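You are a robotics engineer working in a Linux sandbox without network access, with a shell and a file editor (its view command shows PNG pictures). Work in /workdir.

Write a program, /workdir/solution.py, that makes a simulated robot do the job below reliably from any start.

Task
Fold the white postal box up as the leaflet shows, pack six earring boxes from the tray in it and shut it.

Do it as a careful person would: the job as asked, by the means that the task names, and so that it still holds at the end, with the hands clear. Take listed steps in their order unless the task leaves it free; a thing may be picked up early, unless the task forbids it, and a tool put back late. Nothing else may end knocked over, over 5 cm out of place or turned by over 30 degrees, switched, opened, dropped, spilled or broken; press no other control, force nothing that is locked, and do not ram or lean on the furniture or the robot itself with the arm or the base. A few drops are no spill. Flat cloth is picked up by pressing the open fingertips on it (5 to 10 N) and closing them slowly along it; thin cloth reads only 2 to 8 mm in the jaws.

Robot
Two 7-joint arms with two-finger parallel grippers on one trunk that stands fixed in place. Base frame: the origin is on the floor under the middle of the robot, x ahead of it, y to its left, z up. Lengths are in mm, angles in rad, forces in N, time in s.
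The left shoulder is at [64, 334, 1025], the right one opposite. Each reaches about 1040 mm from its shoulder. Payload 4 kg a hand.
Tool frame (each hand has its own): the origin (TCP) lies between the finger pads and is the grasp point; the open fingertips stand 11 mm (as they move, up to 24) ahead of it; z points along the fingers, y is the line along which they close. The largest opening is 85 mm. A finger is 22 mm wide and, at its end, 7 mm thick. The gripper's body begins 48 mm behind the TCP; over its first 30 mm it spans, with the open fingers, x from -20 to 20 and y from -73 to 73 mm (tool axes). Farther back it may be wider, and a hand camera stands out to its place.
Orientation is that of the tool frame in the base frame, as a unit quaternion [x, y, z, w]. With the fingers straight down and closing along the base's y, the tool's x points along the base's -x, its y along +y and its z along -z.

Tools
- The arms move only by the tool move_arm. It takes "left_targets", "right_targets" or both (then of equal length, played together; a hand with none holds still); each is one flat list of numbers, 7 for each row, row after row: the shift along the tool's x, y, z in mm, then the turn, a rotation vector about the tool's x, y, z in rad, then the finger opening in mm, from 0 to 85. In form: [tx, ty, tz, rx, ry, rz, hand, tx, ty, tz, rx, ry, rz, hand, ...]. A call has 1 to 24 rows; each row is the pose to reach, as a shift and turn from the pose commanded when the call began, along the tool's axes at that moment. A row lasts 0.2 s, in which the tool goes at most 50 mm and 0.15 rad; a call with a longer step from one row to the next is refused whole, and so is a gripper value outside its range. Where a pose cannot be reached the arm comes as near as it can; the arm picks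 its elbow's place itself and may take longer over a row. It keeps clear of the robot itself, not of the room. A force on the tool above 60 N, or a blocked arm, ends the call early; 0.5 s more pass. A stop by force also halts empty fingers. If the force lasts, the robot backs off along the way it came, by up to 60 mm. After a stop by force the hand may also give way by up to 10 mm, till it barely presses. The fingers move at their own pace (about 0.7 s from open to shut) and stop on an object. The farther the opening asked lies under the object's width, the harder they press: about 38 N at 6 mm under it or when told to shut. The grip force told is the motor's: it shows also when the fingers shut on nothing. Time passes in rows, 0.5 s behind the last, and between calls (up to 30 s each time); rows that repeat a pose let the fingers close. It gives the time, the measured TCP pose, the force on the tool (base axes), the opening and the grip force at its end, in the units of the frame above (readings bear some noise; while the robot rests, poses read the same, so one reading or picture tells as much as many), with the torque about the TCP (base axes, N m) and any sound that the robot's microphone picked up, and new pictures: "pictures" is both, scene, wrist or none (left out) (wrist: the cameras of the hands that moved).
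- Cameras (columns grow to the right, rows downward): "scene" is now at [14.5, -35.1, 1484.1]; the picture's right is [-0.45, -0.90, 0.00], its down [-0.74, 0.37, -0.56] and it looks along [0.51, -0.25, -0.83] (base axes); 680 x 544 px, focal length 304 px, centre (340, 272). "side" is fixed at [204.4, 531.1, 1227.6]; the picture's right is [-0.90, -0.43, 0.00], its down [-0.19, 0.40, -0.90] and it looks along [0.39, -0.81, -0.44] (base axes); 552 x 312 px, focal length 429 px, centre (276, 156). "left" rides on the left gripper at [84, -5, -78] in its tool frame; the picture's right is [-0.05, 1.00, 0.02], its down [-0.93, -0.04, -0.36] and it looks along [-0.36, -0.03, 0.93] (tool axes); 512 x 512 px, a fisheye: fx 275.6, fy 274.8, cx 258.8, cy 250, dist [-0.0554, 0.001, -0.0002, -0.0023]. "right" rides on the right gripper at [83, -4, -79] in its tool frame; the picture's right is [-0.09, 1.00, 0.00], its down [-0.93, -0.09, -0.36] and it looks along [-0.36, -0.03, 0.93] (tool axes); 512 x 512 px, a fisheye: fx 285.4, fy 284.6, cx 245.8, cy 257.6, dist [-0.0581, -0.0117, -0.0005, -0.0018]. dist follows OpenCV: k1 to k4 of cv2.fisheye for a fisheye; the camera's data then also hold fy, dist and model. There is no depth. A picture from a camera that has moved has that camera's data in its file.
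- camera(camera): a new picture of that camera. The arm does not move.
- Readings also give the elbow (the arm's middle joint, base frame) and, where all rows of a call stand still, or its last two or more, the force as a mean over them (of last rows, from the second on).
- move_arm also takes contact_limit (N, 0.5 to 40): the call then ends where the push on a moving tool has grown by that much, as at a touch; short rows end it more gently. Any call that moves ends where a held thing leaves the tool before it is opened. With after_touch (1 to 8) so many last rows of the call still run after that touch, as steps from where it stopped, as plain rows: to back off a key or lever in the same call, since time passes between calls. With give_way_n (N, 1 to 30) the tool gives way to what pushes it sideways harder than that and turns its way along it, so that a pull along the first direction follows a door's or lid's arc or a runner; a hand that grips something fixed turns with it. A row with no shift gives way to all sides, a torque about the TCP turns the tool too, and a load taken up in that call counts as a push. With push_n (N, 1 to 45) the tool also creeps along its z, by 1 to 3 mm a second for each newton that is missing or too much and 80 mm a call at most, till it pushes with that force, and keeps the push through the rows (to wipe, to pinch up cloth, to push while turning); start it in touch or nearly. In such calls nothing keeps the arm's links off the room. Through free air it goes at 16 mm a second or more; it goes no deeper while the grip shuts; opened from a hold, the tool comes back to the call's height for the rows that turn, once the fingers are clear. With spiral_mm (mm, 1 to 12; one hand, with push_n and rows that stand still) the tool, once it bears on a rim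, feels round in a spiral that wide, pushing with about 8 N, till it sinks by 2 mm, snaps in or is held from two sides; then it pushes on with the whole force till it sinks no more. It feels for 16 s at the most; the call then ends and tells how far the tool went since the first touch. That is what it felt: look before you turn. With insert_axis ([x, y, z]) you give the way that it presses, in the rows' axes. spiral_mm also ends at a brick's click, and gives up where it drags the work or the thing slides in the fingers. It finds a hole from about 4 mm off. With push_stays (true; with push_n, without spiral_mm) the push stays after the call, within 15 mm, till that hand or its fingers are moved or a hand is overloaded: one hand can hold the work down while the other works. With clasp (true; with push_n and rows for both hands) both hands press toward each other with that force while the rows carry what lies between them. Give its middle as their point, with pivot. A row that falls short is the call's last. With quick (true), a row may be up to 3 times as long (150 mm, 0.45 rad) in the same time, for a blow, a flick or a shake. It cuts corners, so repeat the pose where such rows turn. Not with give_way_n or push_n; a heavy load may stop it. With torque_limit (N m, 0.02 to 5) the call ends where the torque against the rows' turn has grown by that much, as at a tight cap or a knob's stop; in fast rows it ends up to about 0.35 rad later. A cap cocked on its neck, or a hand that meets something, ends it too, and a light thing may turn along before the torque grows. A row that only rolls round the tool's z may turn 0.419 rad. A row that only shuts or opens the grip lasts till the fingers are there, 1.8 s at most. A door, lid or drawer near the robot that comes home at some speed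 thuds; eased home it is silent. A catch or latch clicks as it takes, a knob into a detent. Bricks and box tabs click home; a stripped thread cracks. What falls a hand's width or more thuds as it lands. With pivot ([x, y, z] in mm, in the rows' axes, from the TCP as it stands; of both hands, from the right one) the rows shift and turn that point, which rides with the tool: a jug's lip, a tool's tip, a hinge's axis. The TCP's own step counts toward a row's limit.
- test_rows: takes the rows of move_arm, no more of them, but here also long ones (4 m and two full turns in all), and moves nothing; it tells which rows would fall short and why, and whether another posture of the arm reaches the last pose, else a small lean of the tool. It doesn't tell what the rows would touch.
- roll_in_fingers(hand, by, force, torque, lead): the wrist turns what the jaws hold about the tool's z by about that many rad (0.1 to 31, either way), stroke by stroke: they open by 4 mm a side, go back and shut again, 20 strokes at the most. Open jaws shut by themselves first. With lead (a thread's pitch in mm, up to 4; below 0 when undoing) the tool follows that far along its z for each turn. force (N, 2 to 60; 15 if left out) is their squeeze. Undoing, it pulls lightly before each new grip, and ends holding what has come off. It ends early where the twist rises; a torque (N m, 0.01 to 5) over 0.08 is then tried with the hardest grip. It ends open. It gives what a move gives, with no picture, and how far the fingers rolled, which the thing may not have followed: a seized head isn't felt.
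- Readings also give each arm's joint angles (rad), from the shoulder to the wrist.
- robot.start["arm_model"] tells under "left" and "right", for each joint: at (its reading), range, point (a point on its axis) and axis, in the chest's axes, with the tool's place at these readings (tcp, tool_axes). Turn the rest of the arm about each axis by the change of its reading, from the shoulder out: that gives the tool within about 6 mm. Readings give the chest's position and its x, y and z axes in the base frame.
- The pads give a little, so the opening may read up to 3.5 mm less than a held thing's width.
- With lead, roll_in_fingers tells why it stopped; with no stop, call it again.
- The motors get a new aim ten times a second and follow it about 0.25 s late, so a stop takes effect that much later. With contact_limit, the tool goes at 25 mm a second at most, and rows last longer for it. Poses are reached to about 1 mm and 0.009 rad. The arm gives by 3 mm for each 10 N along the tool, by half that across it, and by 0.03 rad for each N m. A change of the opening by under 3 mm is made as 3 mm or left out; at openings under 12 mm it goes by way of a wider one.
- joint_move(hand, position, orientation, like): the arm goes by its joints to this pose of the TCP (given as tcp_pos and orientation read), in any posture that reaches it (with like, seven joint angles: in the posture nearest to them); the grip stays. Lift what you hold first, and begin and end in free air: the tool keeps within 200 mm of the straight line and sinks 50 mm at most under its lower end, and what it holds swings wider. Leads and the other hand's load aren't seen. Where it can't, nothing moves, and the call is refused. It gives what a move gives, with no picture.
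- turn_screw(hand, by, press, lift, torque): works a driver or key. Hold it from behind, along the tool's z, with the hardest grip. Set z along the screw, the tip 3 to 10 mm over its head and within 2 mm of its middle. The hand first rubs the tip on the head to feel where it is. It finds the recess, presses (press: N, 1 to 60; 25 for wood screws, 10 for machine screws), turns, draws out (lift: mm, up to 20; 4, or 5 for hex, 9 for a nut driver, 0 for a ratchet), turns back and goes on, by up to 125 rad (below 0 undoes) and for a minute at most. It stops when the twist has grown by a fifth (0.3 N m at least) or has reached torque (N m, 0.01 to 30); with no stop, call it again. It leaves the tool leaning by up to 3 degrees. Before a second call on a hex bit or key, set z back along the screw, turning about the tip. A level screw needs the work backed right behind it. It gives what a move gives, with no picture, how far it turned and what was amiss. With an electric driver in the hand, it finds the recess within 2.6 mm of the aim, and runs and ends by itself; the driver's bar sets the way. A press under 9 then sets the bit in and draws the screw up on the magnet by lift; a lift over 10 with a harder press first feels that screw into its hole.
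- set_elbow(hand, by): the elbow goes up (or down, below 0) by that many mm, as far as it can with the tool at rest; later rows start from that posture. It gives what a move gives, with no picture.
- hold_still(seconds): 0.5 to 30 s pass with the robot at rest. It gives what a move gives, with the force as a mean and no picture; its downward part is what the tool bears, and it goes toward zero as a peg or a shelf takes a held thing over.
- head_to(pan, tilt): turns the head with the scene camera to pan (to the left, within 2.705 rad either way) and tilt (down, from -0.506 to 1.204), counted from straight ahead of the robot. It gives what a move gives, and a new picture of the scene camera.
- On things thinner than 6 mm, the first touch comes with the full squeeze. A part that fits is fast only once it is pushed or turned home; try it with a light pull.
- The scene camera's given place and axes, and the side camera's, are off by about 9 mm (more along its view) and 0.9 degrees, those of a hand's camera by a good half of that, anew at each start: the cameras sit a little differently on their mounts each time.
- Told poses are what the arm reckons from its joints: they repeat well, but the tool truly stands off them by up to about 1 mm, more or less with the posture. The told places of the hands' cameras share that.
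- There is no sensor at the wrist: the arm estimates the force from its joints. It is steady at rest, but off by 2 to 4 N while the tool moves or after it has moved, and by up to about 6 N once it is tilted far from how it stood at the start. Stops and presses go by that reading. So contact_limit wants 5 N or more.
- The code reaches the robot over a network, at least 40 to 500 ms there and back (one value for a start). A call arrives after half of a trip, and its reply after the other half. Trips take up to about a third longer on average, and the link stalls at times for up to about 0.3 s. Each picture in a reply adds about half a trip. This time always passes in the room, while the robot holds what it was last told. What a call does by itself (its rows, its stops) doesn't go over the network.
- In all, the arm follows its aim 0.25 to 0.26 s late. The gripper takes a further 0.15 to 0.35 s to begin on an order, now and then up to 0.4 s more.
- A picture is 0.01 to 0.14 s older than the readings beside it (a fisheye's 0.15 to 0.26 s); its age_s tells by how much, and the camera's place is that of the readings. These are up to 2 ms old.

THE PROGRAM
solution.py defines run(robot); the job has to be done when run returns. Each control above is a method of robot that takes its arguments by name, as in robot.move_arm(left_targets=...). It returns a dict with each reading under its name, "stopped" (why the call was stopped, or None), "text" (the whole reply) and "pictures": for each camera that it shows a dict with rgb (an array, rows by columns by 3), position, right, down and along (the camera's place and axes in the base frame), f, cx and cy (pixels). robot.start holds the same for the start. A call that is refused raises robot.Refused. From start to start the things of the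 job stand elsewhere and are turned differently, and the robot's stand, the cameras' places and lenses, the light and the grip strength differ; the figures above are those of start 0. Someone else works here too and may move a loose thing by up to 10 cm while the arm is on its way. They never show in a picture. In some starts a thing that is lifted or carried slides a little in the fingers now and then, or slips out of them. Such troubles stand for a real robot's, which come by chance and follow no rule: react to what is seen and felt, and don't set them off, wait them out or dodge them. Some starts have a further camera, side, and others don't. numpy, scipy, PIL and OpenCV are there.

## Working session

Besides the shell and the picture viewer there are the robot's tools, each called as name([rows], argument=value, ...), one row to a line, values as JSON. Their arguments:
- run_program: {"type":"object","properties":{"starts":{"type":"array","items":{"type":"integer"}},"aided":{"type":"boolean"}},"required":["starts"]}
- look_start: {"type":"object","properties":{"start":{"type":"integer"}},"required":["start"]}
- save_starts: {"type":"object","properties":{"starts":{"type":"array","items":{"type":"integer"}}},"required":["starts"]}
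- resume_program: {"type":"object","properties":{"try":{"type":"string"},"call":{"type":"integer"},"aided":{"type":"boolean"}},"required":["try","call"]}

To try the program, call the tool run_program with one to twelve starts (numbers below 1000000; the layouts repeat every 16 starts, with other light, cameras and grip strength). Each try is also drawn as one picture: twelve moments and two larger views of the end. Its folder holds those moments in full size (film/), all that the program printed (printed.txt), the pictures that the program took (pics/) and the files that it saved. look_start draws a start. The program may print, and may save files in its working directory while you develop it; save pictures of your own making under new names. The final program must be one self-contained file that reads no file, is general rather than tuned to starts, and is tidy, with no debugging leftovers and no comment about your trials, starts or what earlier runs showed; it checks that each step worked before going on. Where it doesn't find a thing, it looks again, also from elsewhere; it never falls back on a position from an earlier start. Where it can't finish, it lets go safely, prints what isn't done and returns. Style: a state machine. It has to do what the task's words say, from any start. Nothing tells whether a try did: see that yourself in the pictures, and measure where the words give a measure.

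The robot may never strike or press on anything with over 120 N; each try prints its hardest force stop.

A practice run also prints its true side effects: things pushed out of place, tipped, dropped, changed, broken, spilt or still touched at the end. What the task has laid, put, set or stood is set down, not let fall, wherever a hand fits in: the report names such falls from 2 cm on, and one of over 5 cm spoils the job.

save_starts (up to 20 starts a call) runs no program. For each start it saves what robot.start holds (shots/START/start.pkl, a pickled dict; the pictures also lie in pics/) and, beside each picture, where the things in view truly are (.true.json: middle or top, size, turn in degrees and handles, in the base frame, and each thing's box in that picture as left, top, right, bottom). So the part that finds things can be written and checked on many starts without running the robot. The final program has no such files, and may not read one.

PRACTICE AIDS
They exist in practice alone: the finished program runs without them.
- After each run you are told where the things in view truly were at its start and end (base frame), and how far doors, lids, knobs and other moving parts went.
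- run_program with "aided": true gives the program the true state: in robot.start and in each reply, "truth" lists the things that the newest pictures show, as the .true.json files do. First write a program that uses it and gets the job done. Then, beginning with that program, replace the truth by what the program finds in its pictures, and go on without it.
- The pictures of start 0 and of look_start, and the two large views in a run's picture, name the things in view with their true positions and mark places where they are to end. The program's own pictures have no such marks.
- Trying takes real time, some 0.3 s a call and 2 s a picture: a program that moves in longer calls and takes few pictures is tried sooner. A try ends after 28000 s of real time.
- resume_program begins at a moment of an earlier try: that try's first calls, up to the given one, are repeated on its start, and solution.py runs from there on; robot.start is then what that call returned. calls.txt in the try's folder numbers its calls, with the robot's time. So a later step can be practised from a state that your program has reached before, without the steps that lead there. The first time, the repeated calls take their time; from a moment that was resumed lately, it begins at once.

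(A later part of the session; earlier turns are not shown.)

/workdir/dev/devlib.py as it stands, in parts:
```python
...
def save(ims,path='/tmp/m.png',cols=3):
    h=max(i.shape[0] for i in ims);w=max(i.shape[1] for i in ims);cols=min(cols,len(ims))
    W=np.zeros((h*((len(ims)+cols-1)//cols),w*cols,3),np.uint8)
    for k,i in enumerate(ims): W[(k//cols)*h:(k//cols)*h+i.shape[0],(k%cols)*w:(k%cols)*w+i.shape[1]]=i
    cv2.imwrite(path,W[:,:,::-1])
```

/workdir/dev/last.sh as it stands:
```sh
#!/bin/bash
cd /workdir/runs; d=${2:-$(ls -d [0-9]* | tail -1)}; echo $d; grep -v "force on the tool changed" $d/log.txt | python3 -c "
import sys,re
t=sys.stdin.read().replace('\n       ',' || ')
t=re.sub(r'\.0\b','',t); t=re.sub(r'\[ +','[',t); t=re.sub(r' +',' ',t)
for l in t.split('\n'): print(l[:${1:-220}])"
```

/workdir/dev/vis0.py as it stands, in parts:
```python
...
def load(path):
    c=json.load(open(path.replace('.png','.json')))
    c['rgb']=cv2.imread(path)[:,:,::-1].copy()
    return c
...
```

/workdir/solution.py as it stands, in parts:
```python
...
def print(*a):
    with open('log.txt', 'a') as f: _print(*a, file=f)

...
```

View /tmp/m.png

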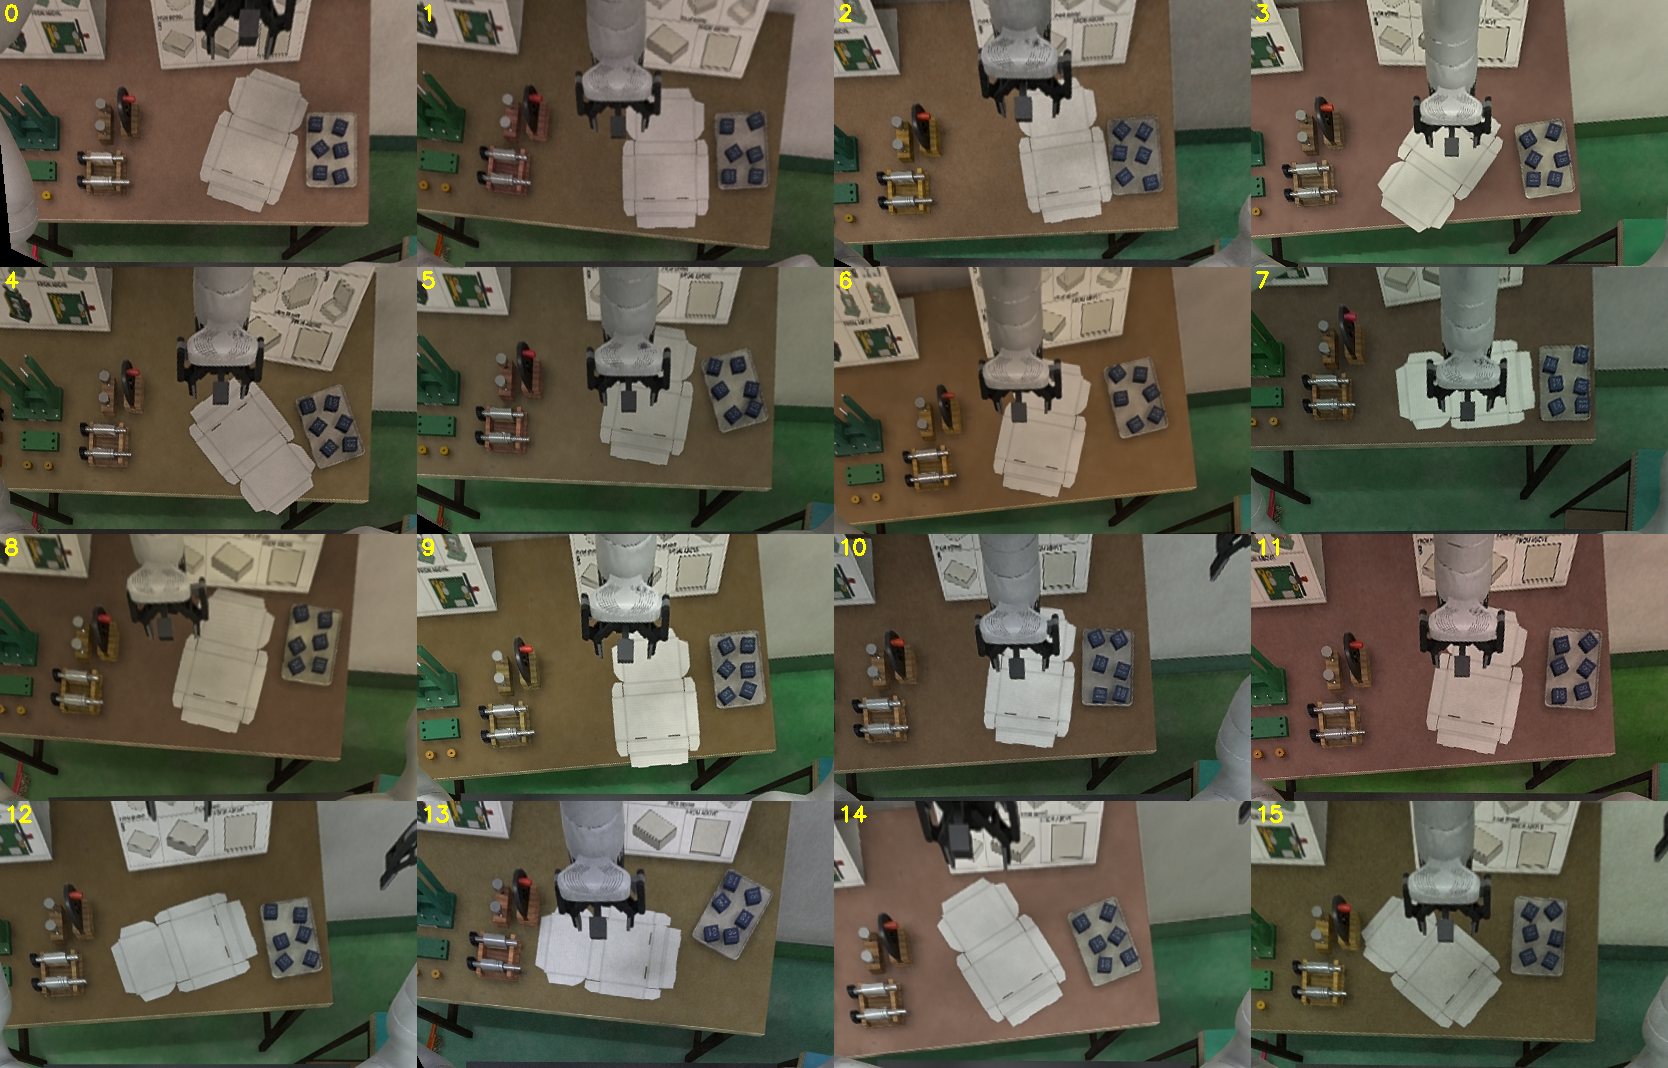

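```bash
cd /workdir/dev && python3 - <<'EOF'
import json,glob
for i in (6,10):
    seen={}
    for f in glob.glob(f'../shots/{i}/pics/*.true.json'):
        d=json.load(open(f))
        for t in (d if isinstance(d,list) else d.get('things',d)):
            if not t['name'].startswith('white postal box '): seen[t['name']+str(t.get('centre'))]=t
    for t in seen.values(): print(i,{k:v for k,v in t.items() if k not in('box','in_picture','picture_box')})
EOF
./last.sh 170 025_start1 | head -30; ./last.sh 170 026_start1 | head -14;  ./last.sh 170 029_start1 | tail -32; tail -22 ../runs/029_start1/solution.py
```

```text
6 {'name': 'white postal box', 'centre': [444.0, -15.0, 736.0], 'size': [183.0, 138.0, 3.0], 'yaw': -102.0, 'tilt': 0, 'foot_top_z': [735.0, 738.0]}
6 {'name': 'earring box', 'centre': [650.0, -321.0, 747.0], 'size': [39.0, 39.0, 16.0], 'yaw': -96.0, 'tilt': 0, 'foot_top_z': [739.0, 755.0]}
6 {'name': 'earring box', 'centre': [577.0, -262.0, 747.0], 'size': [39.0, 39.0, 16.0], 'yaw': -82.0, 'tilt': 0, 'foot_top_z': [739.0, 755.0]}
6 {'name': 'earring box', 'centre': [653.0, -251.0, 747.0], 'size': [39.0, 39.0, 16.0], 'yaw': -142.0, 'tilt': 0, 'foot_top_z': [739.0, 755.0]}
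6 {'name': 'earring box', 'centre': [497.0, -304.0, 747.0], 'size': [39.0, 39.0, 16.0], 'yaw': 122.0, 'tilt': 0, 'foot_top_z': [739.0, 755.0]}
6 {'name': 'earring box', 'centre': [526.0, -367.0, 747.0], 'size': [39.0, 39.0, 16.0], 'yaw': -119.0, 'tilt': 0, 'foot_top_z': [739.0, 755.0]}
6 {'name': 'earring box', 'centre': [594.0, -353.0, 747.0], 'size': [39.0, 39.0, 16.0], 'yaw': 123.0, 'tilt': 0, 'foot_top_z': [739.0, 755.0]}
10 {'name': 'white postal box', 'centre': [464.0, -1.0, 736.0], 'size': [183.0, 138.0, 3.0], 'yaw': -97.0, 'tilt': 0, 'foot_top_z': [734.0, 737.0]}
10 {'name': 'earring box', 'centre': [616.0, -268.0, 746.0], 'size': [39.0, 39.0, 16.0], 'yaw': 30.0, 'tilt': 0, 'foot_top_z': [738.0, 754.0]}
10 {'name': 'earring box', 'centre': [453.0, -209.0, 746.0], 'size': [39.0, 39.0, 16.0], 'yaw': -98.0, 'tilt': 0, 'foot_top_z': [738.0, 754.0]}
10 {'name': 'earring box', 'centre': [524.0, -275.0, 746.0], 'size': [39.0, 39.0, 16.0], 'yaw': -109.0, 'tilt': 0, 'foot_top_z': [738.0, 754.0]}
10 {'name': 'earring box', 'centre': [456.0, -270.0, 746.0], 'size': [39.0, 39.0, 16.0], 'yaw': 163.0, 'tilt': 0, 'foot_top_z': [738.0, 754.0]}
10 {'name': 'earring box', 'centre': [545.0, -211.0, 746.0], 'size': [39.0, 39.0, 16.0], 'yaw': 162.0, 'tilt': 0, 'foot_top_z': [738.0, 754.0]}
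10 {'name': 'earring box', 'centre': [621.0, -201.0, 746.0], 'size': [39.0, 39.0, 16.0], 'yaw': 23.0, 'tilt': 0, 'foot_top_z': [738.0, 754.0]}
025_start1
[4] ear top t=157.5 | r [353.2 -69.3 751. ] e=[1.4 -0.1 -0.1] f=[0.1 1.1 0.1] g=0 || [400, 1, 739] 0 0 lbe=-30.2 lfe=-30.2 ls=89.8 rfe=158.6 rs=87.7 
[5] ear rest t=171.9 | r [308.2 -75.9 751.5] e=[1.1 -0.3 0.4] f=[0.5 0.4 0.6] g=0 || [400, 0, 739] 0 0 lbe=-30.2 lfe=-30.2 ls=89.8 rfe=93.4 rs=85.8 
[10] nudge t=178.3 | r [400.5 -102.1 766.3] e=[0.5 -1.5 -0.4] f=[-1.4 -2.9 1.6] g=0 || [400, 0, 739] 0 0 lbe=-30.2 lfe=-30.2 ls=89.8 rbe=-32.6 rfe=93.3 rs=93.3 
[11] nudged t=179.2 | r [400. -117.7 764.1] e=[0. -0.2 -0.3] f=[0.1 -0.2 0.6] g=0 || [400, 0, 739] 0 0 lbe=-30.2 lfe=-30.2 ls=89.8 rbe=-32.6 rfe=93.3 rs=92 
[16] t=186.2 | l [400.7 230.9 938.5] e=[0. 0. 0.] f=[0.9 -0.2 -1.3] g=0 || [400, 0, 739] 0 0 lfe=-30.2 ls=89.8 rbe=-32.6 rs=92 
[21] hold t=194.1 | r [400.1 -40.5 741.6] e=[0. 0. 0.] f=[-5.9 -10.4 33.6] g=0 || [400, 0, 739] 0 0 ls=89.8 rbe=-32.6 rfe=93.3 rs=92 
[22] hold t=195.9 | r [400. -40.4 741.8] e=[0. 0. 0.] f=[-1.1 -1.5 35.1] g=0 || [400, 0, 739] 0 0 ls=89.8 rbe=-32.6 rfe=93.3 rs=92 
[25] ear top t=204.6 | l [351.9 69.3 751.8] e=[0.2 -0.9 0.7] f=[0. -1.9 -1.7] g=0 || [400, 1, 739] 0 0 lfe=155.2 ls=85.4 rbe=-32.6 rfe=93.3 rs=92 
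[26] ear rest t=219.1 | l [307.6 76.1 751.7] e=[0.5 -0.5 0.6] f=[0.1 -1.4 0.4] g=0 || [400, 1, 739] 0 0 lfe=92.1 ls=85 rbe=-32.5 rfe=93.3 rs=92 
[31] nudge t=225.5 | l [400.2 103. 767. ] e=[0.2 1.4 0.3] f=[0.6 4.1 1.3] g=0 || [400, 1, 739] 0 0 lbe=-30.2 lfe=92.1 ls=92.5 rbe=-32.5 rfe=93.3 rs=92 
[32] nudged t=226.5 | l [399.9 117.5 764.4] e=[-0.1 -1. -0. ] f=[0.3 -0.5 -1.5] g=0 || [400, 1, 739] 0 0 lbe=-30.2 lfe=92.1 ls=91.8 rbe=-32.5 rfe=93.3 rs=92 
[37] t=233.7 | l [399.4 229.7 936.5] e=[0. 0. 0.] f=[-0.9 -1.2 -1.3] g=0 || [400, 1, 739] 0 0 lbe=-30.2 ls=91.8 rbe=-32.5 rs=92 
[42] pinched t=243.6 | l [400.8 92.8 749.8] e=[0.8 0.3 0.7] f=[-0.5 -0.5 -1. ] g=2.9 || [400, 2, 739] 0 0 lbe=-30.2 lfe=92.1 ls=89.9 rfe=93.3 
[43] carried t=249.2 | l [328.4 -100.8 750.4] e=[-0.1 -0.8 1.3] f=[-0.4 -0.4 -0.9] g=2.9 || [420, -101, 739] 90 0 lbe=-30.2 lfe=92 ls=90.1 rfe=93 
[45] let go t=252 | l [328.1 -99.7 807.8] e=[0. 0. 0.] f=[0.4 -1.1 -1.2] g=40 || [420, -100, 739] 90 0 lbe=-30.2 lfe=92 ls=90.1 rfe=93 
[49] t=257.5 | l [420.4 129.8 937.7] e=[-0.1 -0.7 0.1] f=[-0.6 -0.8 -0.1] g=40 || [420, -100, 739] 90 0 
[54] hold t=265.5 | l [420.7 -52.1 743.1] e=[0. 0. 0.] f=[-6.3 12.9 32.7] g=0 || [420, -100, 739] 90 0 lbe=-30.2 lfe=92 ls=90.1 rbe=-32.5 rfe=93 rs=92 
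[55] hold t=267.2 | l [420.7 -52.3 743.2] e=[0. 0. 0.] f=[-1.4 4.9 35.8] g=0 || [420, -100, 739] 90 0 lbe=-30.2 lfe=92 ls=90.1 rbe=-32.5 rfe=93 rs=92 
[58] edge t=272.9 | r [419.9 -259.4 736.9] e=[-0.1 -5.2 1.8] f=[0.8 -9.8 5.6] g=40 || [420, -100, 739] 90 0 lbe=-30.2 ls=90.1 rbe=-32.5 rs=92 
edge off 0.1960291831344421 bite 6.2760106251977845
[60] lift t=278.2 | r [419.1 -217.1 803.7] e=[-0.9 0.7 0.6] f=[0.8 0.3 0.4] g=40 || [420, -100, 739] 90 0 fw=5.1 iw=-0.8 lbe=-30.2 ls=90.1 rbe=-32.5 rs=92 wt=-1.3 
[61] top t=280.4 | r [419.6 -181.4 800.8] e=[-0.4 0.5 0.2] f=[0.7 -0.7 1.2] g=40 || [420, -101, 739] 90 0 fw=5.1 iw=-0.8 lbe=-30.2 lfe=92 rbe=-32.5 rfe=93 wt=-1.3 
[62] rest t=283.1 | r [419.4 -251.9 783.3] e=[-0.6 -0.1 0.2] f=[0.4 0.2 0.7] g=40 || [421, -101, 739] 90 0 fw=5.1 iw=-0.8 lbe=-30.2 ls=90.1 rbe=-32.5 rs=92 wt=-1.3 
[66] straddle t=291.1 | r [419.7 -202.1 771.7] e=[-0.3 1.2 -0.6] f=[0.6 1.3 0.9] g=30.1 || [421, -101, 739] 90 0 fw=5.1 iw=-0.8 lbe=-30.2 lfe=92 rbe=-32.5 rfe=93 wt=-1.3 
[68] pinch t=294.5 | r [420.4 -202.5 771.9] e=[0.4 0.8 -0.4] f=[0.4 1. 1. ] g=0 || [421, -101, 739] 90 0 fw=5.1 iw=-0.8 lbe=-30.2 lfe=92 rbe=-32.5 rfe=93 wt=-1.3 
[69] curled t=299.9 | r [420.4 -207.6 754.8] e=[0.4 0.7 0.1] f=[3. -0.5 1. ] g=0 || [421, -101, 739] 90 0 fw=5.1 iw=-0.8 lbe=-30.2 lfe=92 rbe=-32.5 rfe=93 wt=-1.3 
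[69] held t=311 | r [420.1 -207.8 754.7] e=[0.1 0.5 -0. ] f=[3.2 -0.4 1.3] g=0 || [421, -101, 739] 90 0 fw=5.1 iw=-0.8 lbe=-30.2 lfe=92 rbe=-32.5 rfe=93 wt=-1.3 
[70] eased t=313.3 | r [420.2 -202.6 768.4] e=[0.2 1. -0.6] f=[1. -0.9 0.9] g=0 || [421, -101, 739] 90 0 fw=5.1 iw=-0.8 lbe=-30.2 lfe=92 rbe=-32.5 rfe=93 wt=-1.3 
[72] off t=316.7 | r [420.1 -200.7 818.9] e=[0. 0. 0.] f=[2.2 -0.7 0.3] g=24.8 || [421, -101, 739] 90 0 fw=5.1 iw=-0.8 lbe=-30.2 ls=90.1 rbe=-32.5 rs=92 wt=-1.3 
026_start1
[4] hold t=263.9 | l [422.1 -52.8 743.2] e=[0. 0. 0.] f=[-3.7 14. 31.4] g=0 || [420, -100, 739] 90 0 lbe=-30.2 lfe=92 ls=90.1 rbe=-32.5 rfe=93 rs=92 
[5] hold t=265.6 | l [422.2 -53. 743.3] e=[0. 0. 0.] f=[-1.4 5.5 35. ] g=0 || [420, -100, 739] 90 0 lbe=-30.2 lfe=92 ls=90.1 rbe=-32.5 rfe=93 rs=92 
[9] edge t=272.1 | r [419.9 -259.3 737.1] e=[-0.1 -5.1 2. ] f=[2. -9.2 3.5] g=40 || [420, -101, 739] 90 0 lbe=-30.2 ls=90.1 rbe=-32.5 rs=92 
[10] first t=275.7 | r [419.2 -266.1 744.3] e=[-0.8 -0.9 0.2] f=[0.5 -0.1 1.5] g=40 || [420, -101, 739] 90 0 fw=0.5 lbe=-30.2 ls=90.1 rbe=-32.5 rs=92 
[11] lift t=280.8 | r [420.3 -220.8 803.7] e=[0.3 -2.1 0.7] f=[1.6 -3.1 2. ] g=40 || [421, -101, 739] 90 0 fw=50.6 iw=9 lbe=-30.2 ls=90.1 rbe=-32.5 rs=92 wt=10.3 
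[12] top t=283.1 | r [419.6 -182.3 802.4] e=[-0.4 -0.6 1.8] f=[1.1 -2.1 2.1] g=40 || [421, -101, 739] 90 0 fw=85.7 iw=5.3 lfe=92 rbe=-32.5 rfe=93 rs=92 wt=6.5 
[13] rest t=286.6 | r [420. -251.3 783.1] e=[0. 0.3 0. ] f=[-0.4 -0.5 1.2] g=40 || [421, -101, 739] 90 0 fw=42 iw=1.4 lbe=-30.2 ls=90.1 rbe=-32.5 rs=91.9 wt=1.4 
[17] straddle t=293.8 | r [419.9 -202.5 772. ] e=[-0.1 0.7 -0.3] f=[0.6 0.1 1. ] g=30.8 || [421, -101, 739] 90 0 fw=42 iw=1.4 lfe=92 rbe=-32.5 rfe=93 rs=91.9 wt=1.4 
[19] pinch t=297.3 | r [421.2 -203. 771.9] e=[1.2 0.2 -0.5] f=[1.4 -0.5 1.1] g=2.9 || [421, -101, 739] 90 0 fw=45.3 iw=1.3 lfe=92 rbe=-32.5 rfe=93 rs=91.9 wt=1.4 
[20] curled t=302.8 | r [421.5 -209.6 758. ] e=[1.5 -1.4 3.3] f=[2.3 -2.9 6.6] g=2.9 || [421, -101, 739] 90 0 fw=19.9 iw=85 lfe=92 rbe=-32.5 rfe=93 rs=91.9 wt=11 
[20] held t=313.9 | r [421.5 -209.7 757.8] e=[1.5 -1.5 3.1] f=[2.7 -3. 5.6] g=2.9 || [421, -101, 739] 89 0 fw=19.9 iw=86.8 lfe=92 rbe=-32.5 rfe=93 rs=91.9 wt=9.4 
[21] eased t=316.2 | r [421.2 -204.3 769.9] e=[1.2 -0.8 0.9] f=[3.6 -4.5 4. ] g=2.9 || [421, -101, 739] 89 0 fw=38.9 iw=52.2 lfe=92 rbe=-32.5 rfe=93 rs=91.9 wt=1.9 
[23] off t=320.3 | r [421.2 -200.7 818.5] e=[0. 0. 0.] f=[1. -1.3 2.2] g=24.8 || [421, -101, 739] 89 0 fw=38.9 iw=50.2 lbe=-30.2 ls=90.1 rbe=-32.5 rs=91.9 wt=1.4 
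029_start1
 note: ['heard: click, click']
[5] press t=343.7 | r [419.8 -166.6 777.6] e=[-0.1 -0.6 0.5] f=[0.8 0. 3.3] g=0 || [421, -102, 739] 89 0 fw=89.3 iw=97.5 lfe=89.5 ls=91.7 rfe=89.5 rs=91.9 wt=81.3 
[6] press t=344.9 | r [419.7 -166.5 777.4] e=[-0.1 -0.5 3.3] f=[-0.7 -0.9 9.2] g=0 || [421, -102, 739] 89 0 fw=89.3 iw=97.5 lfe=89.5 ls=91.7 rfe=89.5 rs=91.9 wt=81.3 
[7] press t=346.2 | r [419.6 -165.7 777.1] e=[-0.2 0.3 6. ] f=[-1.7 -0.7 13.7] g=0 || [421, -102, 739] 89 0 fw=89.9 iw=96 lfe=89.5 ls=91.7 rfe=89.5 rs=91.9 wt=82.9 
[8] press t=347.5 | r [419.8 -165.1 776.6] e=[-0. 0.9 8.5] f=[-4. -0.1 20.3] g=0 || [421, -102, 739] 89 0 fw=90.7 iw=90.4 lfe=90 ls=91.7 rfe=90 rs=91.9 wt=88.5 
[9] press t=348.8 | r [419.8 -165. 776.2] e=[-0. 1. 11.1] f=[-5.1 -0.7 25.6] g=0 || [421, -102, 739] 89 0 fw=90.7 iw=87 lfe=90 ls=91.7 rfe=90 rs=91.9 wt=91.9 
[10] up t=350.3 | r [419.9 -166.6 816.8] e=[0. 0. 0.] f=[0.2 -0.3 -0.3] g=0 || [421, -102, 739] 89 0 fw=89.2 iw=86.9 lfe=89.5 ls=91.7 rfe=89.5 rs=91.9 wt=92 

            gap = gap or (2.5 - i[0]) / cos(tilt)
            return Q((i[0] + gap * cos(tilt), i[1] - gap * sin(tilt)), i)
        s.to(h, R(42, 1, 1, 30, 36, press=-14, gap=38), w=90); s.log('pre', h, 'right')
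        for q in (R(60, 6, 4, 30, 30, gap=38), R(78, 10, 6, 30, gap=38), R(91, 14, 8, 30, gap=38), R(91, 40, 10, 30, press=2, gap=38), R(91, 65, 10, 25, press=2, gap=38),
                  R(91, 90, 12, 20, press=2), R(91, 91, 35, 15, press=2), R(91, 95, 50, 5, 30, press=1), Q((2.5, 3), (-24.5, 3)), Q((2, 3), (-17, 3)), Q((2, 3), (-12, 3)), Q((1.5, 3), (-7.5, 3))):
            s.go(h, q, step=5); s.go(h, [q] * 2); s.log(f'roll', h, 'right')
        q[6] = 0
        s.go(h, [q] * 5); s.log('shut', h, 'right')
        q[6] = 30
        s.go(h, [q] * 5); s.log('open', h, 'right')
        s.rise(h, 90); s.log('up', h, 'right')
def run(robot):
    w = W(robot); A = w.A
    w.locate(); h = 'right'
    A.q['left'][6] = 0
    w.rise('left', 150)
    w.to(h, w.P(h, -64, 0, 48, -90), w=80)
    for z in (40, 37, 34, 31, 28):
        w.go(h, w.P(h, -64, 0, z, -90)); w.log('press', h, 'right')
    w.rise(h, 80); w.log('up', h, 'right')
    A.go(left=[520, 60, 960, 0, 0, 0, 85])
    A.go(left=[540, -100, 900, 0, -55, 0, 85], right=[420, -330, 950, A.q[h][3], 0, 0, 40]); A.go(left=[A.q['left']] * 2, pictures='both')
```

```bash
cd /workdir/dev && ./last.sh 170 028_start1 | head -24; ./last.sh 170 030_start1 | head -12; ./last.sh 170 031_start1 | head -8; tail -14 ../runs/030_start1/solution.py; cat > t3.py <<'EOF'
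exec(open('devlib.py').read())
ims=[]
for i in (0,7):
    d=pickle.load(open(f'../runs/010_start{i}/survey.pkl','rb'))
    for tag,r in d['views']:
        if tag=='scene': ims.append(r['pictures']['scene']['rgb'])
        if tag=='park2': ims.append(r['pictures']['left']['rgb']); ims.append(r['pictures']['right']['rgb'])
save(ims,cols=3)
EOF
python3 t3.py
```

```text
028_start1
[3] pre t=292.6 | r [421.2 -261. 768.9] e=[0.2 0.1 0.5] f=[0.9 1.5 1.2] g=36.7 || [421, -101, 739] 90 0 fw=42 iw=1.4 lbe=-30.2 ls=90.1 rbe=-32.5 rs=91.9 wt=1.4 
[5] roll t=296.6 | r [421. -225.8 791.5] e=[0. -0.7 0.7] f=[2.5 -0.7 -0.2] g=36.7 || [421, -101, 739] 90 0 fw=62.4 iw=1.4 lbe=-30.2 ls=90.1 rbe=-32.5 rs=91.9 wt=1.9 
[7] roll t=300.1 | r [421.8 -200.8 797.7] e=[0.8 -0.8 2.9] f=[0.6 -1.1 6.3] g=37.6 || [421, -101, 739] 90 0 fw=80 iw=4 lfe=92 rbe=-32.5 rfe=93 rs=91.9 wt=5 
[9] roll t=303.1 | r [422.1 -182.4 795. ] e=[1.1 -1.3 1.2] f=[1.6 -2.1 3.4] g=36.7 || [421, -101, 739] 90 0 fw=90.8 iw=7.6 lfe=92 rbe=-32.5 rfe=93 rs=91.9 wt=9.8 
[11] roll t=306.3 | r [422.3 -167.8 785.8] e=[1.3 -1.2 2.1] f=[2. -2.4 4.9] g=37.3 || [421, -101, 739] 90 0 fw=91.3 iw=12.3 lfe=100.6 rbe=-32.5 rfe=100.7 rs=91.6 wt=36 
[13] roll t=309.3 | r [422.3 -155.5 778.4] e=[1.3 -0.8 2.4] f=[2.2 -2.3 4.4] g=38 || [421, -101, 739] 90 0 fw=91.2 iw=11.4 lfe=100.6 rbe=-32.5 rfe=100.7 rs=91.6 wt=60 
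[15] roll t=312.3 | r [422.3 -154.9 764.9] e=[1.3 -0.1 2.4] f=[1.5 -1.8 5.9] g=38 || [421, -101, 739] 90 0 fw=91.2 iw=11.1 lfe=100.4 rbe=-32.5 rfe=100.7 rs=91.6 wt=89.8 
[17] roll t=315.1 | r [422.4 -156.8 758.4] e=[1.4 0.5 3.8] f=[2.1 -0.8 7.6] g=31.7 || [421, -101, 739] 90 0 fw=91 iw=23.3 lfe=97.4 rbe=-32.5 rfe=97.4 rs=92.1 wt=95.5 
[19] roll t=318 | r [422.1 -158.5 752.5] e=[1.1 0.9 3.3] f=[2.1 0.2 6.7] g=26.8 || [421, -101, 739] 90 0 fw=90.8 iw=39.1 lfe=94 rbe=-32.5 rfe=94 rs=92.1 wt=99.1 
[21] roll t=320.8 | r [422.4 -158.7 743.4] e=[1.4 0.3 3.3] f=[1.4 0.3 5.1] g=27.2 || [421, -101, 739] 89 0 fw=90.8 iw=50.5 lfe=93.1 rbe=-32.5 rfe=93.1 rs=92.1 wt=98.9 
[23] roll t=323.7 | r [422.3 -161.2 742.2] e=[1.3 1.3 2.1] f=[2.2 1.3 3.4] g=23.6 || [421, -102, 739] 89 0 fw=88.2 iw=61.8 lfe=90.1 rbe=-32.5 rfe=90.1 rs=91.9 wt=95.1 
[25] roll t=326.7 | r [422.3 -162.9 742.4] e=[1.3 2.1 2.3] f=[2.4 2.7 5. ] g=20 || [421, -102, 739] 89 0 fw=88.5 iw=78.3 lfe=89.9 rbe=-32.5 rfe=89.9 rs=91.9 wt=84.2 
[27] roll t=329.6 | r [422.4 -165. 742.5] e=[1.4 2. 2.4] f=[2.7 2.8 5.6] g=15.7 || [421, -102, 739] 89 0 fw=88.6 iw=95.1 lfe=89.5 rbe=-32.5 rfe=89.5 rs=91.9 wt=74.6 
[28] shut t=331.9 | r [422.4 -167.9 742.9] e=[1.4 -0.9 2.8] f=[2.8 -1.5 6.1] g=9.5 || [421, -102, 739] 89 0 fw=89.9 iw=108.1 lfe=89.5 rbe=-32.5 rfe=89.5 rs=91.9 wt=72.1 
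[29] open t=334.9 | r [421. -167.2 740. ] e=[-0. -0.2 -0.1] f=[2.2 0. 0.1] g=30.4 || [421, -102, 739] 89 0 fw=89.3 iw=100.6 lfe=89.5 rbe=-32.5 rfe=89.5 rs=91.9 wt=78.1 
[30] up t=336.6 | r [420.9 -167.1 827.1] e=[0. 0. 0.] f=[-0.2 -1.5 -1.6] g=30.4 || [421, -102, 739] 89 0 fw=89.3 iw=100.1 lbe=-30.2 ls=91.7 rbe=-32.5 rs=91.9 wt=78.6 

030_start1
[6] grab t=369.3 | r [419.1 -167.9 748.5] e=[-0.7 0.1 -0.6] f=[0.8 0. -0.2] g=9.5 || [422, -102, 739] 89 0 fw=89.4 iw=88.6 lbe=-30.2 ls=91.7 rbe=-32.5 rs=91.9 wt=92.2 
[10] ear top t=380.3 | l [492.1 -55.7 750.9] e=[0.1 -0.7 -0.2] f=[-0.8 -1. 0.3] g=0 || [422, -102, 739] 89 0 fw=89.4 iw=88.6 ls=91.7 rbe=156.8 rs=91.9 wt=92.2 
[11] ear rest t=394.8 | l [499. -11.1 750.8] e=[-0.2 -0.7 -0.3] f=[-1.2 -2.2 -0.5] g=0 || [422, -102, 739] 89 0 fw=89.4 iw=88.6 ls=91.7 rbe=93.6 rs=91.9 wt=92.2 
[15] ear top t=407.8 | l [351.6 -53.1 750.8] e=[-0. -0.5 -0.3] f=[2.2 -0.9 -0.1] g=0 || [422, -102, 739] 89 0 fw=89.4 iw=88.6 lbe=162.3 ls=91.7 rs=91.9 wt=92.2 
[16] ear rest t=422.3 | l [345.9 -7.8 751.3] e=[-0.1 -0.1 0.2] f=[0.2 -0.6 -1. ] g=0 || [422, -102, 739] 89 0 fw=89.4 iw=88.6 lbe=96.9 ls=91.7 rs=91.9 wt=92.2 
[22] edge t=437.3 | l [426.8 171.4 737.3] e=[1.1 3.4 2.2] f=[-0.4 5.4 5.4] g=40.9 || [422, -102, 739] 89 0 fw=89.5 iw=88.6 ls=91.7 rs=91.9 wt=92.2 
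[23] first t=440.5 | l [426.2 175.4 742.3] e=[0.4 -0. 0.2] f=[1.3 -1.8 -0.4] g=40.9 || [422, -101, 739] 89 0 fw=89.4 iw=88.6 ls=91.7 rs=91.9 wt=92.1 
[25] lift t=447 | l [424.3 74.1 904.1] e=[0.2 0.3 0.8] f=[-0.1 0.4 -2.4] g=40.9 || [422, -102, 739] 89 0 bw=1.4 fw=89.4 iw=88.6 lbe=96.8 ls=91.7 rbe=93.5 rs=91.9 wt=92.1 
[26] top t=450.3 | l [420.7 -63.3 910.2] e=[-0.9 0.2 0.7] f=[0.4 0. 0.4] g=40.9 || [422, -102, 739] 89 0 bw=1.4 fw=89.4 iw=88.6 lbe=96.8 ls=91.7 rbe=93.5 rs=91.9 wt=92.1 
[27] rest t=456.7 | l [425.1 135.5 871.1] e=[-0. 0.1 0.6] f=[-0.1 -0.4 -0.7] g=40.9 || [422, -102, 739] 89 0 fw=89.4 iw=88.6 lbe=96.8 ls=91.7 lf=1.2 rbe=93.5 rs=91.9 wt=9
[30] t=461.3 | r [418.8 -168.7 837. ] e=[0. 0. 0.] f=[1.2 -0.7 0.4] g=30.4 || [421, -103, 739] 89 0 bw=1.4 fw=89.2 iw=88.3 lbe=96.8 ls=91.7 rbe=93.5 rs=91.9 wt=90.6 
031_start1
[4] tilted t=437.3 | r [420.8 -173.1 752.8] e=[0. 0.1 -0.1] f=[1.6 -0.9 -0.6] g=9.5 || [423, -109, 770] 89 24 fw=89.3 iw=88.6 lbe=96.8 ls=91.7 rs=91.9 wt=92.1 
[6] level t=443.4 | l [425.6 107.8 858.8] e=[-0. 0.1 -0.1] f=[1.8 -0.5 -0.3] g=40.9 || [423, -102, 741] 89 2 fw=90.6 iw=88.6 ls=91.7 l=14.1 lf=1.7 rs=91.9 wt=92.2 
[7] top t=448.1 | l [422.3 -70.4 910.9] e=[-0.3 0.1 0.8] f=[0.3 1.2 -1. ] g=40.9 || [423, -102, 741] 89 1 fw=90.6 iw=88.6 ls=91.7 l=16.8 lf=1.7 rs=91.9 wt=92.2 
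[8] rest t=454.8 | l [426.2 145. 831.5] e=[-0.1 -0.2 -0.3] f=[1.1 -0.1 -1.6] g=40.9 || [423, -102, 739] 89 0 fw=89.4 iw=88.6 lbe=96.8 ls=91.7 l=4.6 lf=1.5 rs=91.9 wt=92.1
[11] t=459.8 | r [420.5 -168.4 837.3] e=[0. 0. 0.] f=[2. -0.9 0.5] g=30.4 || [423, -102, 739] 89 0 fw=89.2 iw=88.3 lbe=96.8 ls=91.7 lf=1.5 rbe=93.6 rs=91.9 wt=90.6 

        s.go(o, s.P(o, 20, 0, 120, az, -15)); s.locate()
def run(robot):
    w = W(robot); A = w.A
    w.locate()
    w.park('left', 0)
    w.grab('right')
    w.ear('left', 1, -1, side=90)
    w.ear('left', 1, 1, side=90)
    w.back('left')
    w.ungrab('right'); w.log('', 'right', 'scene'); w.locate()
    w.go('left', w.P('left', 300, 0, 220, 0, gap=40))
    w.flap('left', (180, -88), -90, 30, 90, -12, 10)
    w.flap('left', (180, 88), 90, -30, -90, -12, -10)
    w.flap('left', (235, 0), 0, 0, -90, -25, 0, pre=13)
```

View /tmp/m.png

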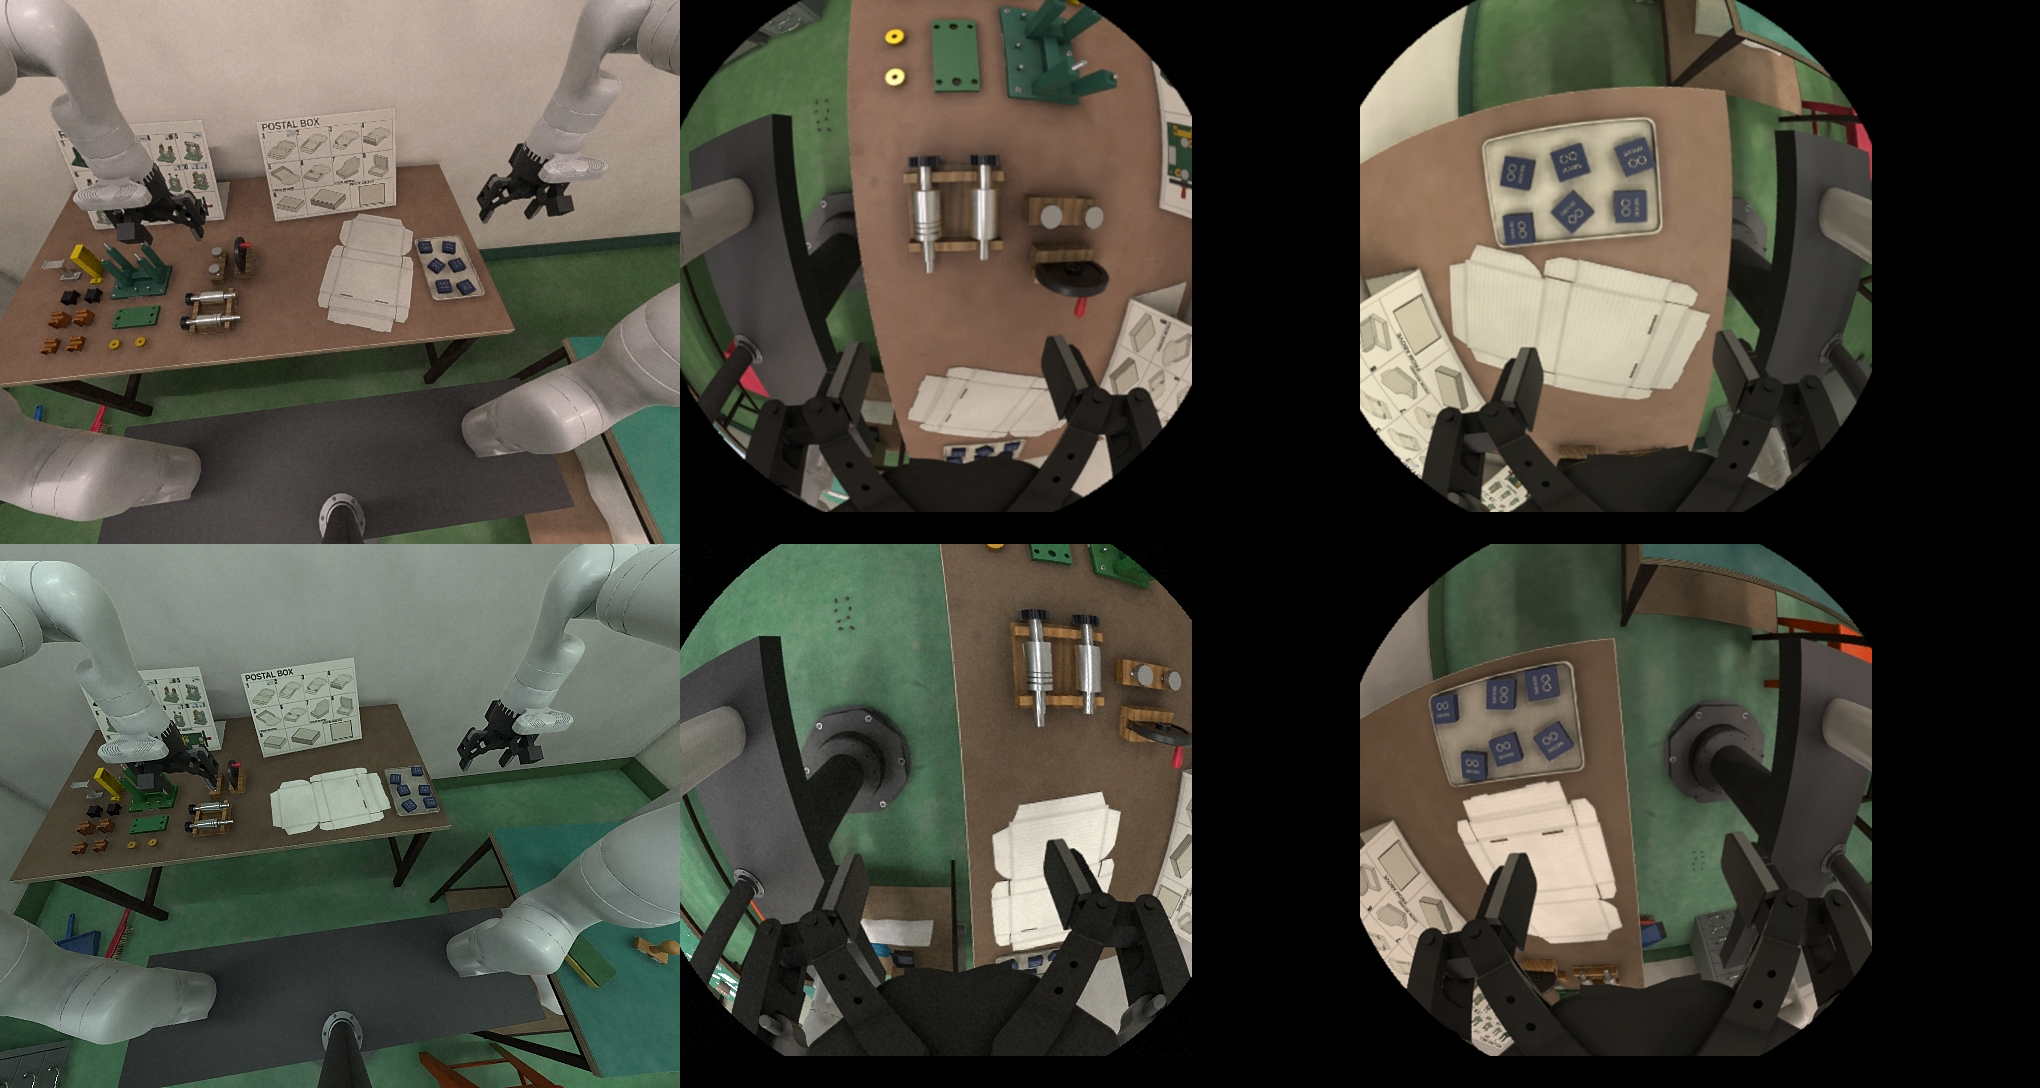

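```bash
cd /workdir/dev && ls -la --time-style=full-iso ../runs/010_start*/ | grep -E "solution|film.png|survey"; ls -la --time-style=full-iso ../runs/040_start1 ../runs/039_start1 | grep -E "solution|film.png|log"; tail -n1 ../runs/010_start*/calls.txt; python3 - <<'EOF'
import pickle, numpy as np
s=pickle.load(open('../shots/0/start.pkl','rb'))
m=s['arm_model']['left']
print(m if not isinstance(m,dict) else {k:(v if k!='joints' else [(j['range'],j['point']) for j in v]) for k,v in m.items()})
for i in range(16):
    s=pickle.load(open(f'../shots/{i}/start.pkl','rb'))
    print(i,s['left_tcp_pos'],s['left_joint angles'][6],s['right_tcp_pos'],s['right_joint angles'][6],s['left_orientation'],s['chest position'], s['pictures']['scene']['rgb'].shape, round(s['pictures']['scene']['f']))
EOF
```

```text
-rw-r--r--  1 agent agent  1060937 1970-01-01 00:00:00.000000000 +0000 film.png
-rw-r--r--  1 agent agent     5946 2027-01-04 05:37:17.811645795 +0000 solution.py
-rw-r--r--  1 agent agent 10611940 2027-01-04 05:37:50.336602197 +0000 survey.pkl
-rw-r--r--  1 agent agent  1131547 1970-01-01 00:00:00.000000000 +0000 film.png
-rw-r--r--  1 agent agent     5946 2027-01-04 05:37:17.842875722 +0000 solution.py
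-rw-r--r--  1 agent agent 10612412 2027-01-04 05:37:50.877289667 +0000 survey.pkl
-rw-r--r--  1 agent agent  1063376 1970-01-01 00:00:00.000000000 +0000 film.png
-rw-r--r--  1 agent agent     5946 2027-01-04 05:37:18.243644089 +0000 solution.py
-rw-r--r--  1 agent agent 10612051 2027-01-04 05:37:50.268602194 +0000 survey.pkl
-rw-r--r--  1 agent agent  1085604 1970-01-01 00:00:00.000000000 +0000 film.png
-rw-r--r--  1 agent agent     5946 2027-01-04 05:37:18.047122666 +0000 solution.py
-rw-r--r--  1 agent agent 10612716 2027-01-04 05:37:48.288602099 +0000 survey.pkl
-rw-r--r--  1 agent agent 907046 1970-01-01 00:00:00.000000000 +0000 film.png
-rw-r--r--  1 agent agent   3948 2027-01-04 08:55:08.734304756 +0000 log.txt
-rw-r--r--  1 agent agent  26458 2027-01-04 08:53:08.087964900 +0000 solution.py
-rw-r--r--  1 agent agent 902291 1970-01-01 00:00:00.000000000 +0000 film.png
-rw-r--r--  1 agent agent   3855 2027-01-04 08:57:46.865188389 +0000 log.txt
-rw-r--r--  1 agent agent  26487 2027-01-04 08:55:54.463673748 +0000 solution.py
==> ../runs/010_start0/calls.txt <==
11 35.5 s move_arm

==> ../runs/010_start3/calls.txt <==
11 36.4 s move_arm

==> ../runs/010_start4/calls.txt <==
11 35.9 s move_arm

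==> ../runs/010_start7/calls.txt <==
11 32.3 s move_arm
{'at': [0.80983, 0.64315, 0.0288, 0.81838, -0.01763, 1.6804, 2.35305], 'range': [[-3.05433, 3.05433], [-2.19911, 2.19911], [-3.05433, 3.05433], [0.03491, 2.53073], [-3.05433, 3.05433], [-2.04204, 2.04204], [-3.05433, 3.05433]], 'point': [[60.0, 330.0, -128.4], [63.9, 333.7, 0.0], [155.5, 246.7, 168.3], [238.0, 150.9, 336.6], [379.5, -0.6, 359.2], [453.6, -75.4, 370.8], [453.5, -75.6, 203.3]], 'axis': [[0.0, 0.0, -1.0], [0.7241, 0.6897, 0.0], [0.4136, -0.4343, 0.8002], [0.708, 0.7061, 0.0173], [0.7006, -0.7051, 0.1092], [0.7094, 0.7048, -0.0002], [-0.0003, 0.0, -1.0]], 'slides': [False, False, False, False, False, False, False], 'tcp': [453.4, -75.6, 61.3], 'tool_axes': [[-1.0, 0.0001, 0.0003], [0.0001, 1.0, 0.0], [-0.0003, 0.0, -1.0]]}
0 [453.4, -75.8, 1086.0] 2.353 [377.2, -527.9, 1018.8] -2.435 [0.0, 1.0, 0.0, 0.0] [0.1, -0.2, 1024.8] (544, 680, 3) 304
1 [376.3, -4.8, 1000.9] 2.168 [294.4, -456.6, 1069.0] -2.592 [0.0, 1.0, -0.001, 0.001] [-0.0, -0.1, 1024.6] (544, 680, 3) 262
2 [376.6, 3.0, 1029.1] 2.337 [453.3, -456.8, 1033.0] -2.457 [0.0, 1.0, 0.0, 0.0] [0.1, -0.1, 1024.8] (544, 680, 3) 261
3 [376.2, -6.1, 972.7] 2.147 [526.3, -526.6, 993.9] -2.428 [0.0, 1.0, 0.0, 0.0] [0.0, -0.0, 1024.8] (544, 680, 3) 277
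4 [373.9, -41.3, 1015.0] 2.299 [434.6, -567.6, 987.6] -2.416 [0.0, 1.0, 0.0, -0.001] [0.0, -0.1, 1024.6] (544, 680, 3) 261
5 [375.6, -30.0, 991.2] 2.318 [517.8, -526.5, 1020.8] -2.468 [0.0, 1.0, 0.0, 0.001] [-0.1, 0.1, 1024.7] (544, 680, 3) 278
6 [376.0, 18.5, 1003.7] 2.353 [456.2, -544.8, 1077.3] -2.429 [0.0, 1.0, 0.0, 0.0] [-0.1, 0.0, 1024.7] (544, 680, 3) 299
7 [374.2, -39.5, 990.0] 2.306 [542.9, -547.4, 1025.9] -2.396 [0.0, 1.0, -0.001, 0.001] [-0.1, 0.0, 1024.7] (544, 680, 3) 264
8 [457.8, 42.3, 978.9] 2.389 [542.6, -521.2, 995.7] -2.426 [0.0, 1.0, 0.0, -0.001] [0.1, -0.0, 1024.8] (544, 680, 3) 273
9 [375.2, -29.9, 1025.1] 2.314 [500.4, -561.8, 976.4] -2.414 [0.0, 1.0, 0.0, 0.001] [0.0, 0.0, 1024.8] (544, 680, 3) 279
10 [376.4, 10.1, 985.4] 2.334 [494.9, -384.3, 1043.5] -2.534 [0.0, 1.0, 0.0, 0.0] [-0.1, 0.0, 1024.8] (544, 680, 3) 276
11 [375.7, -21.3, 980.6] 2.332 [455.5, -615.3, 1015.7] -2.349 [-0.001, 1.0, 0.0, -0.001] [-0.1, 0.1, 1024.7] (544, 680, 3) 294
12 [542.5, 21.2, 1063.7] 2.515 [464.4, -421.2, 1014.8] -2.485 [0.0, 1.0, 0.001, 0.0] [-0.1, -0.1, 1025.0] (544, 680, 3) 295
13 [374.8, 30.5, 1019.8] 2.384 [515.1, -547.7, 987.9] -2.363 [0.0, 1.0, 0.0, 0.0] [-0.1, 0.2, 1025.0] (544, 680, 3) 346
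14 [449.0, 98.9, 1045.4] 2.48 [486.2, -373.7, 1084.5] -2.592 [0.0, 1.0, 0.0, 0.0] [0.1, 0.1, 1024.7] (544, 680, 3) 264
15 [376.2, 2.6, 1008.3] 2.183 [477.4, -406.5, 1053.8] -2.48 [0.001, 1.0, 0.0, 0.0] [-0.1, 0.0, 1024.9] (544, 680, 3) 283
```

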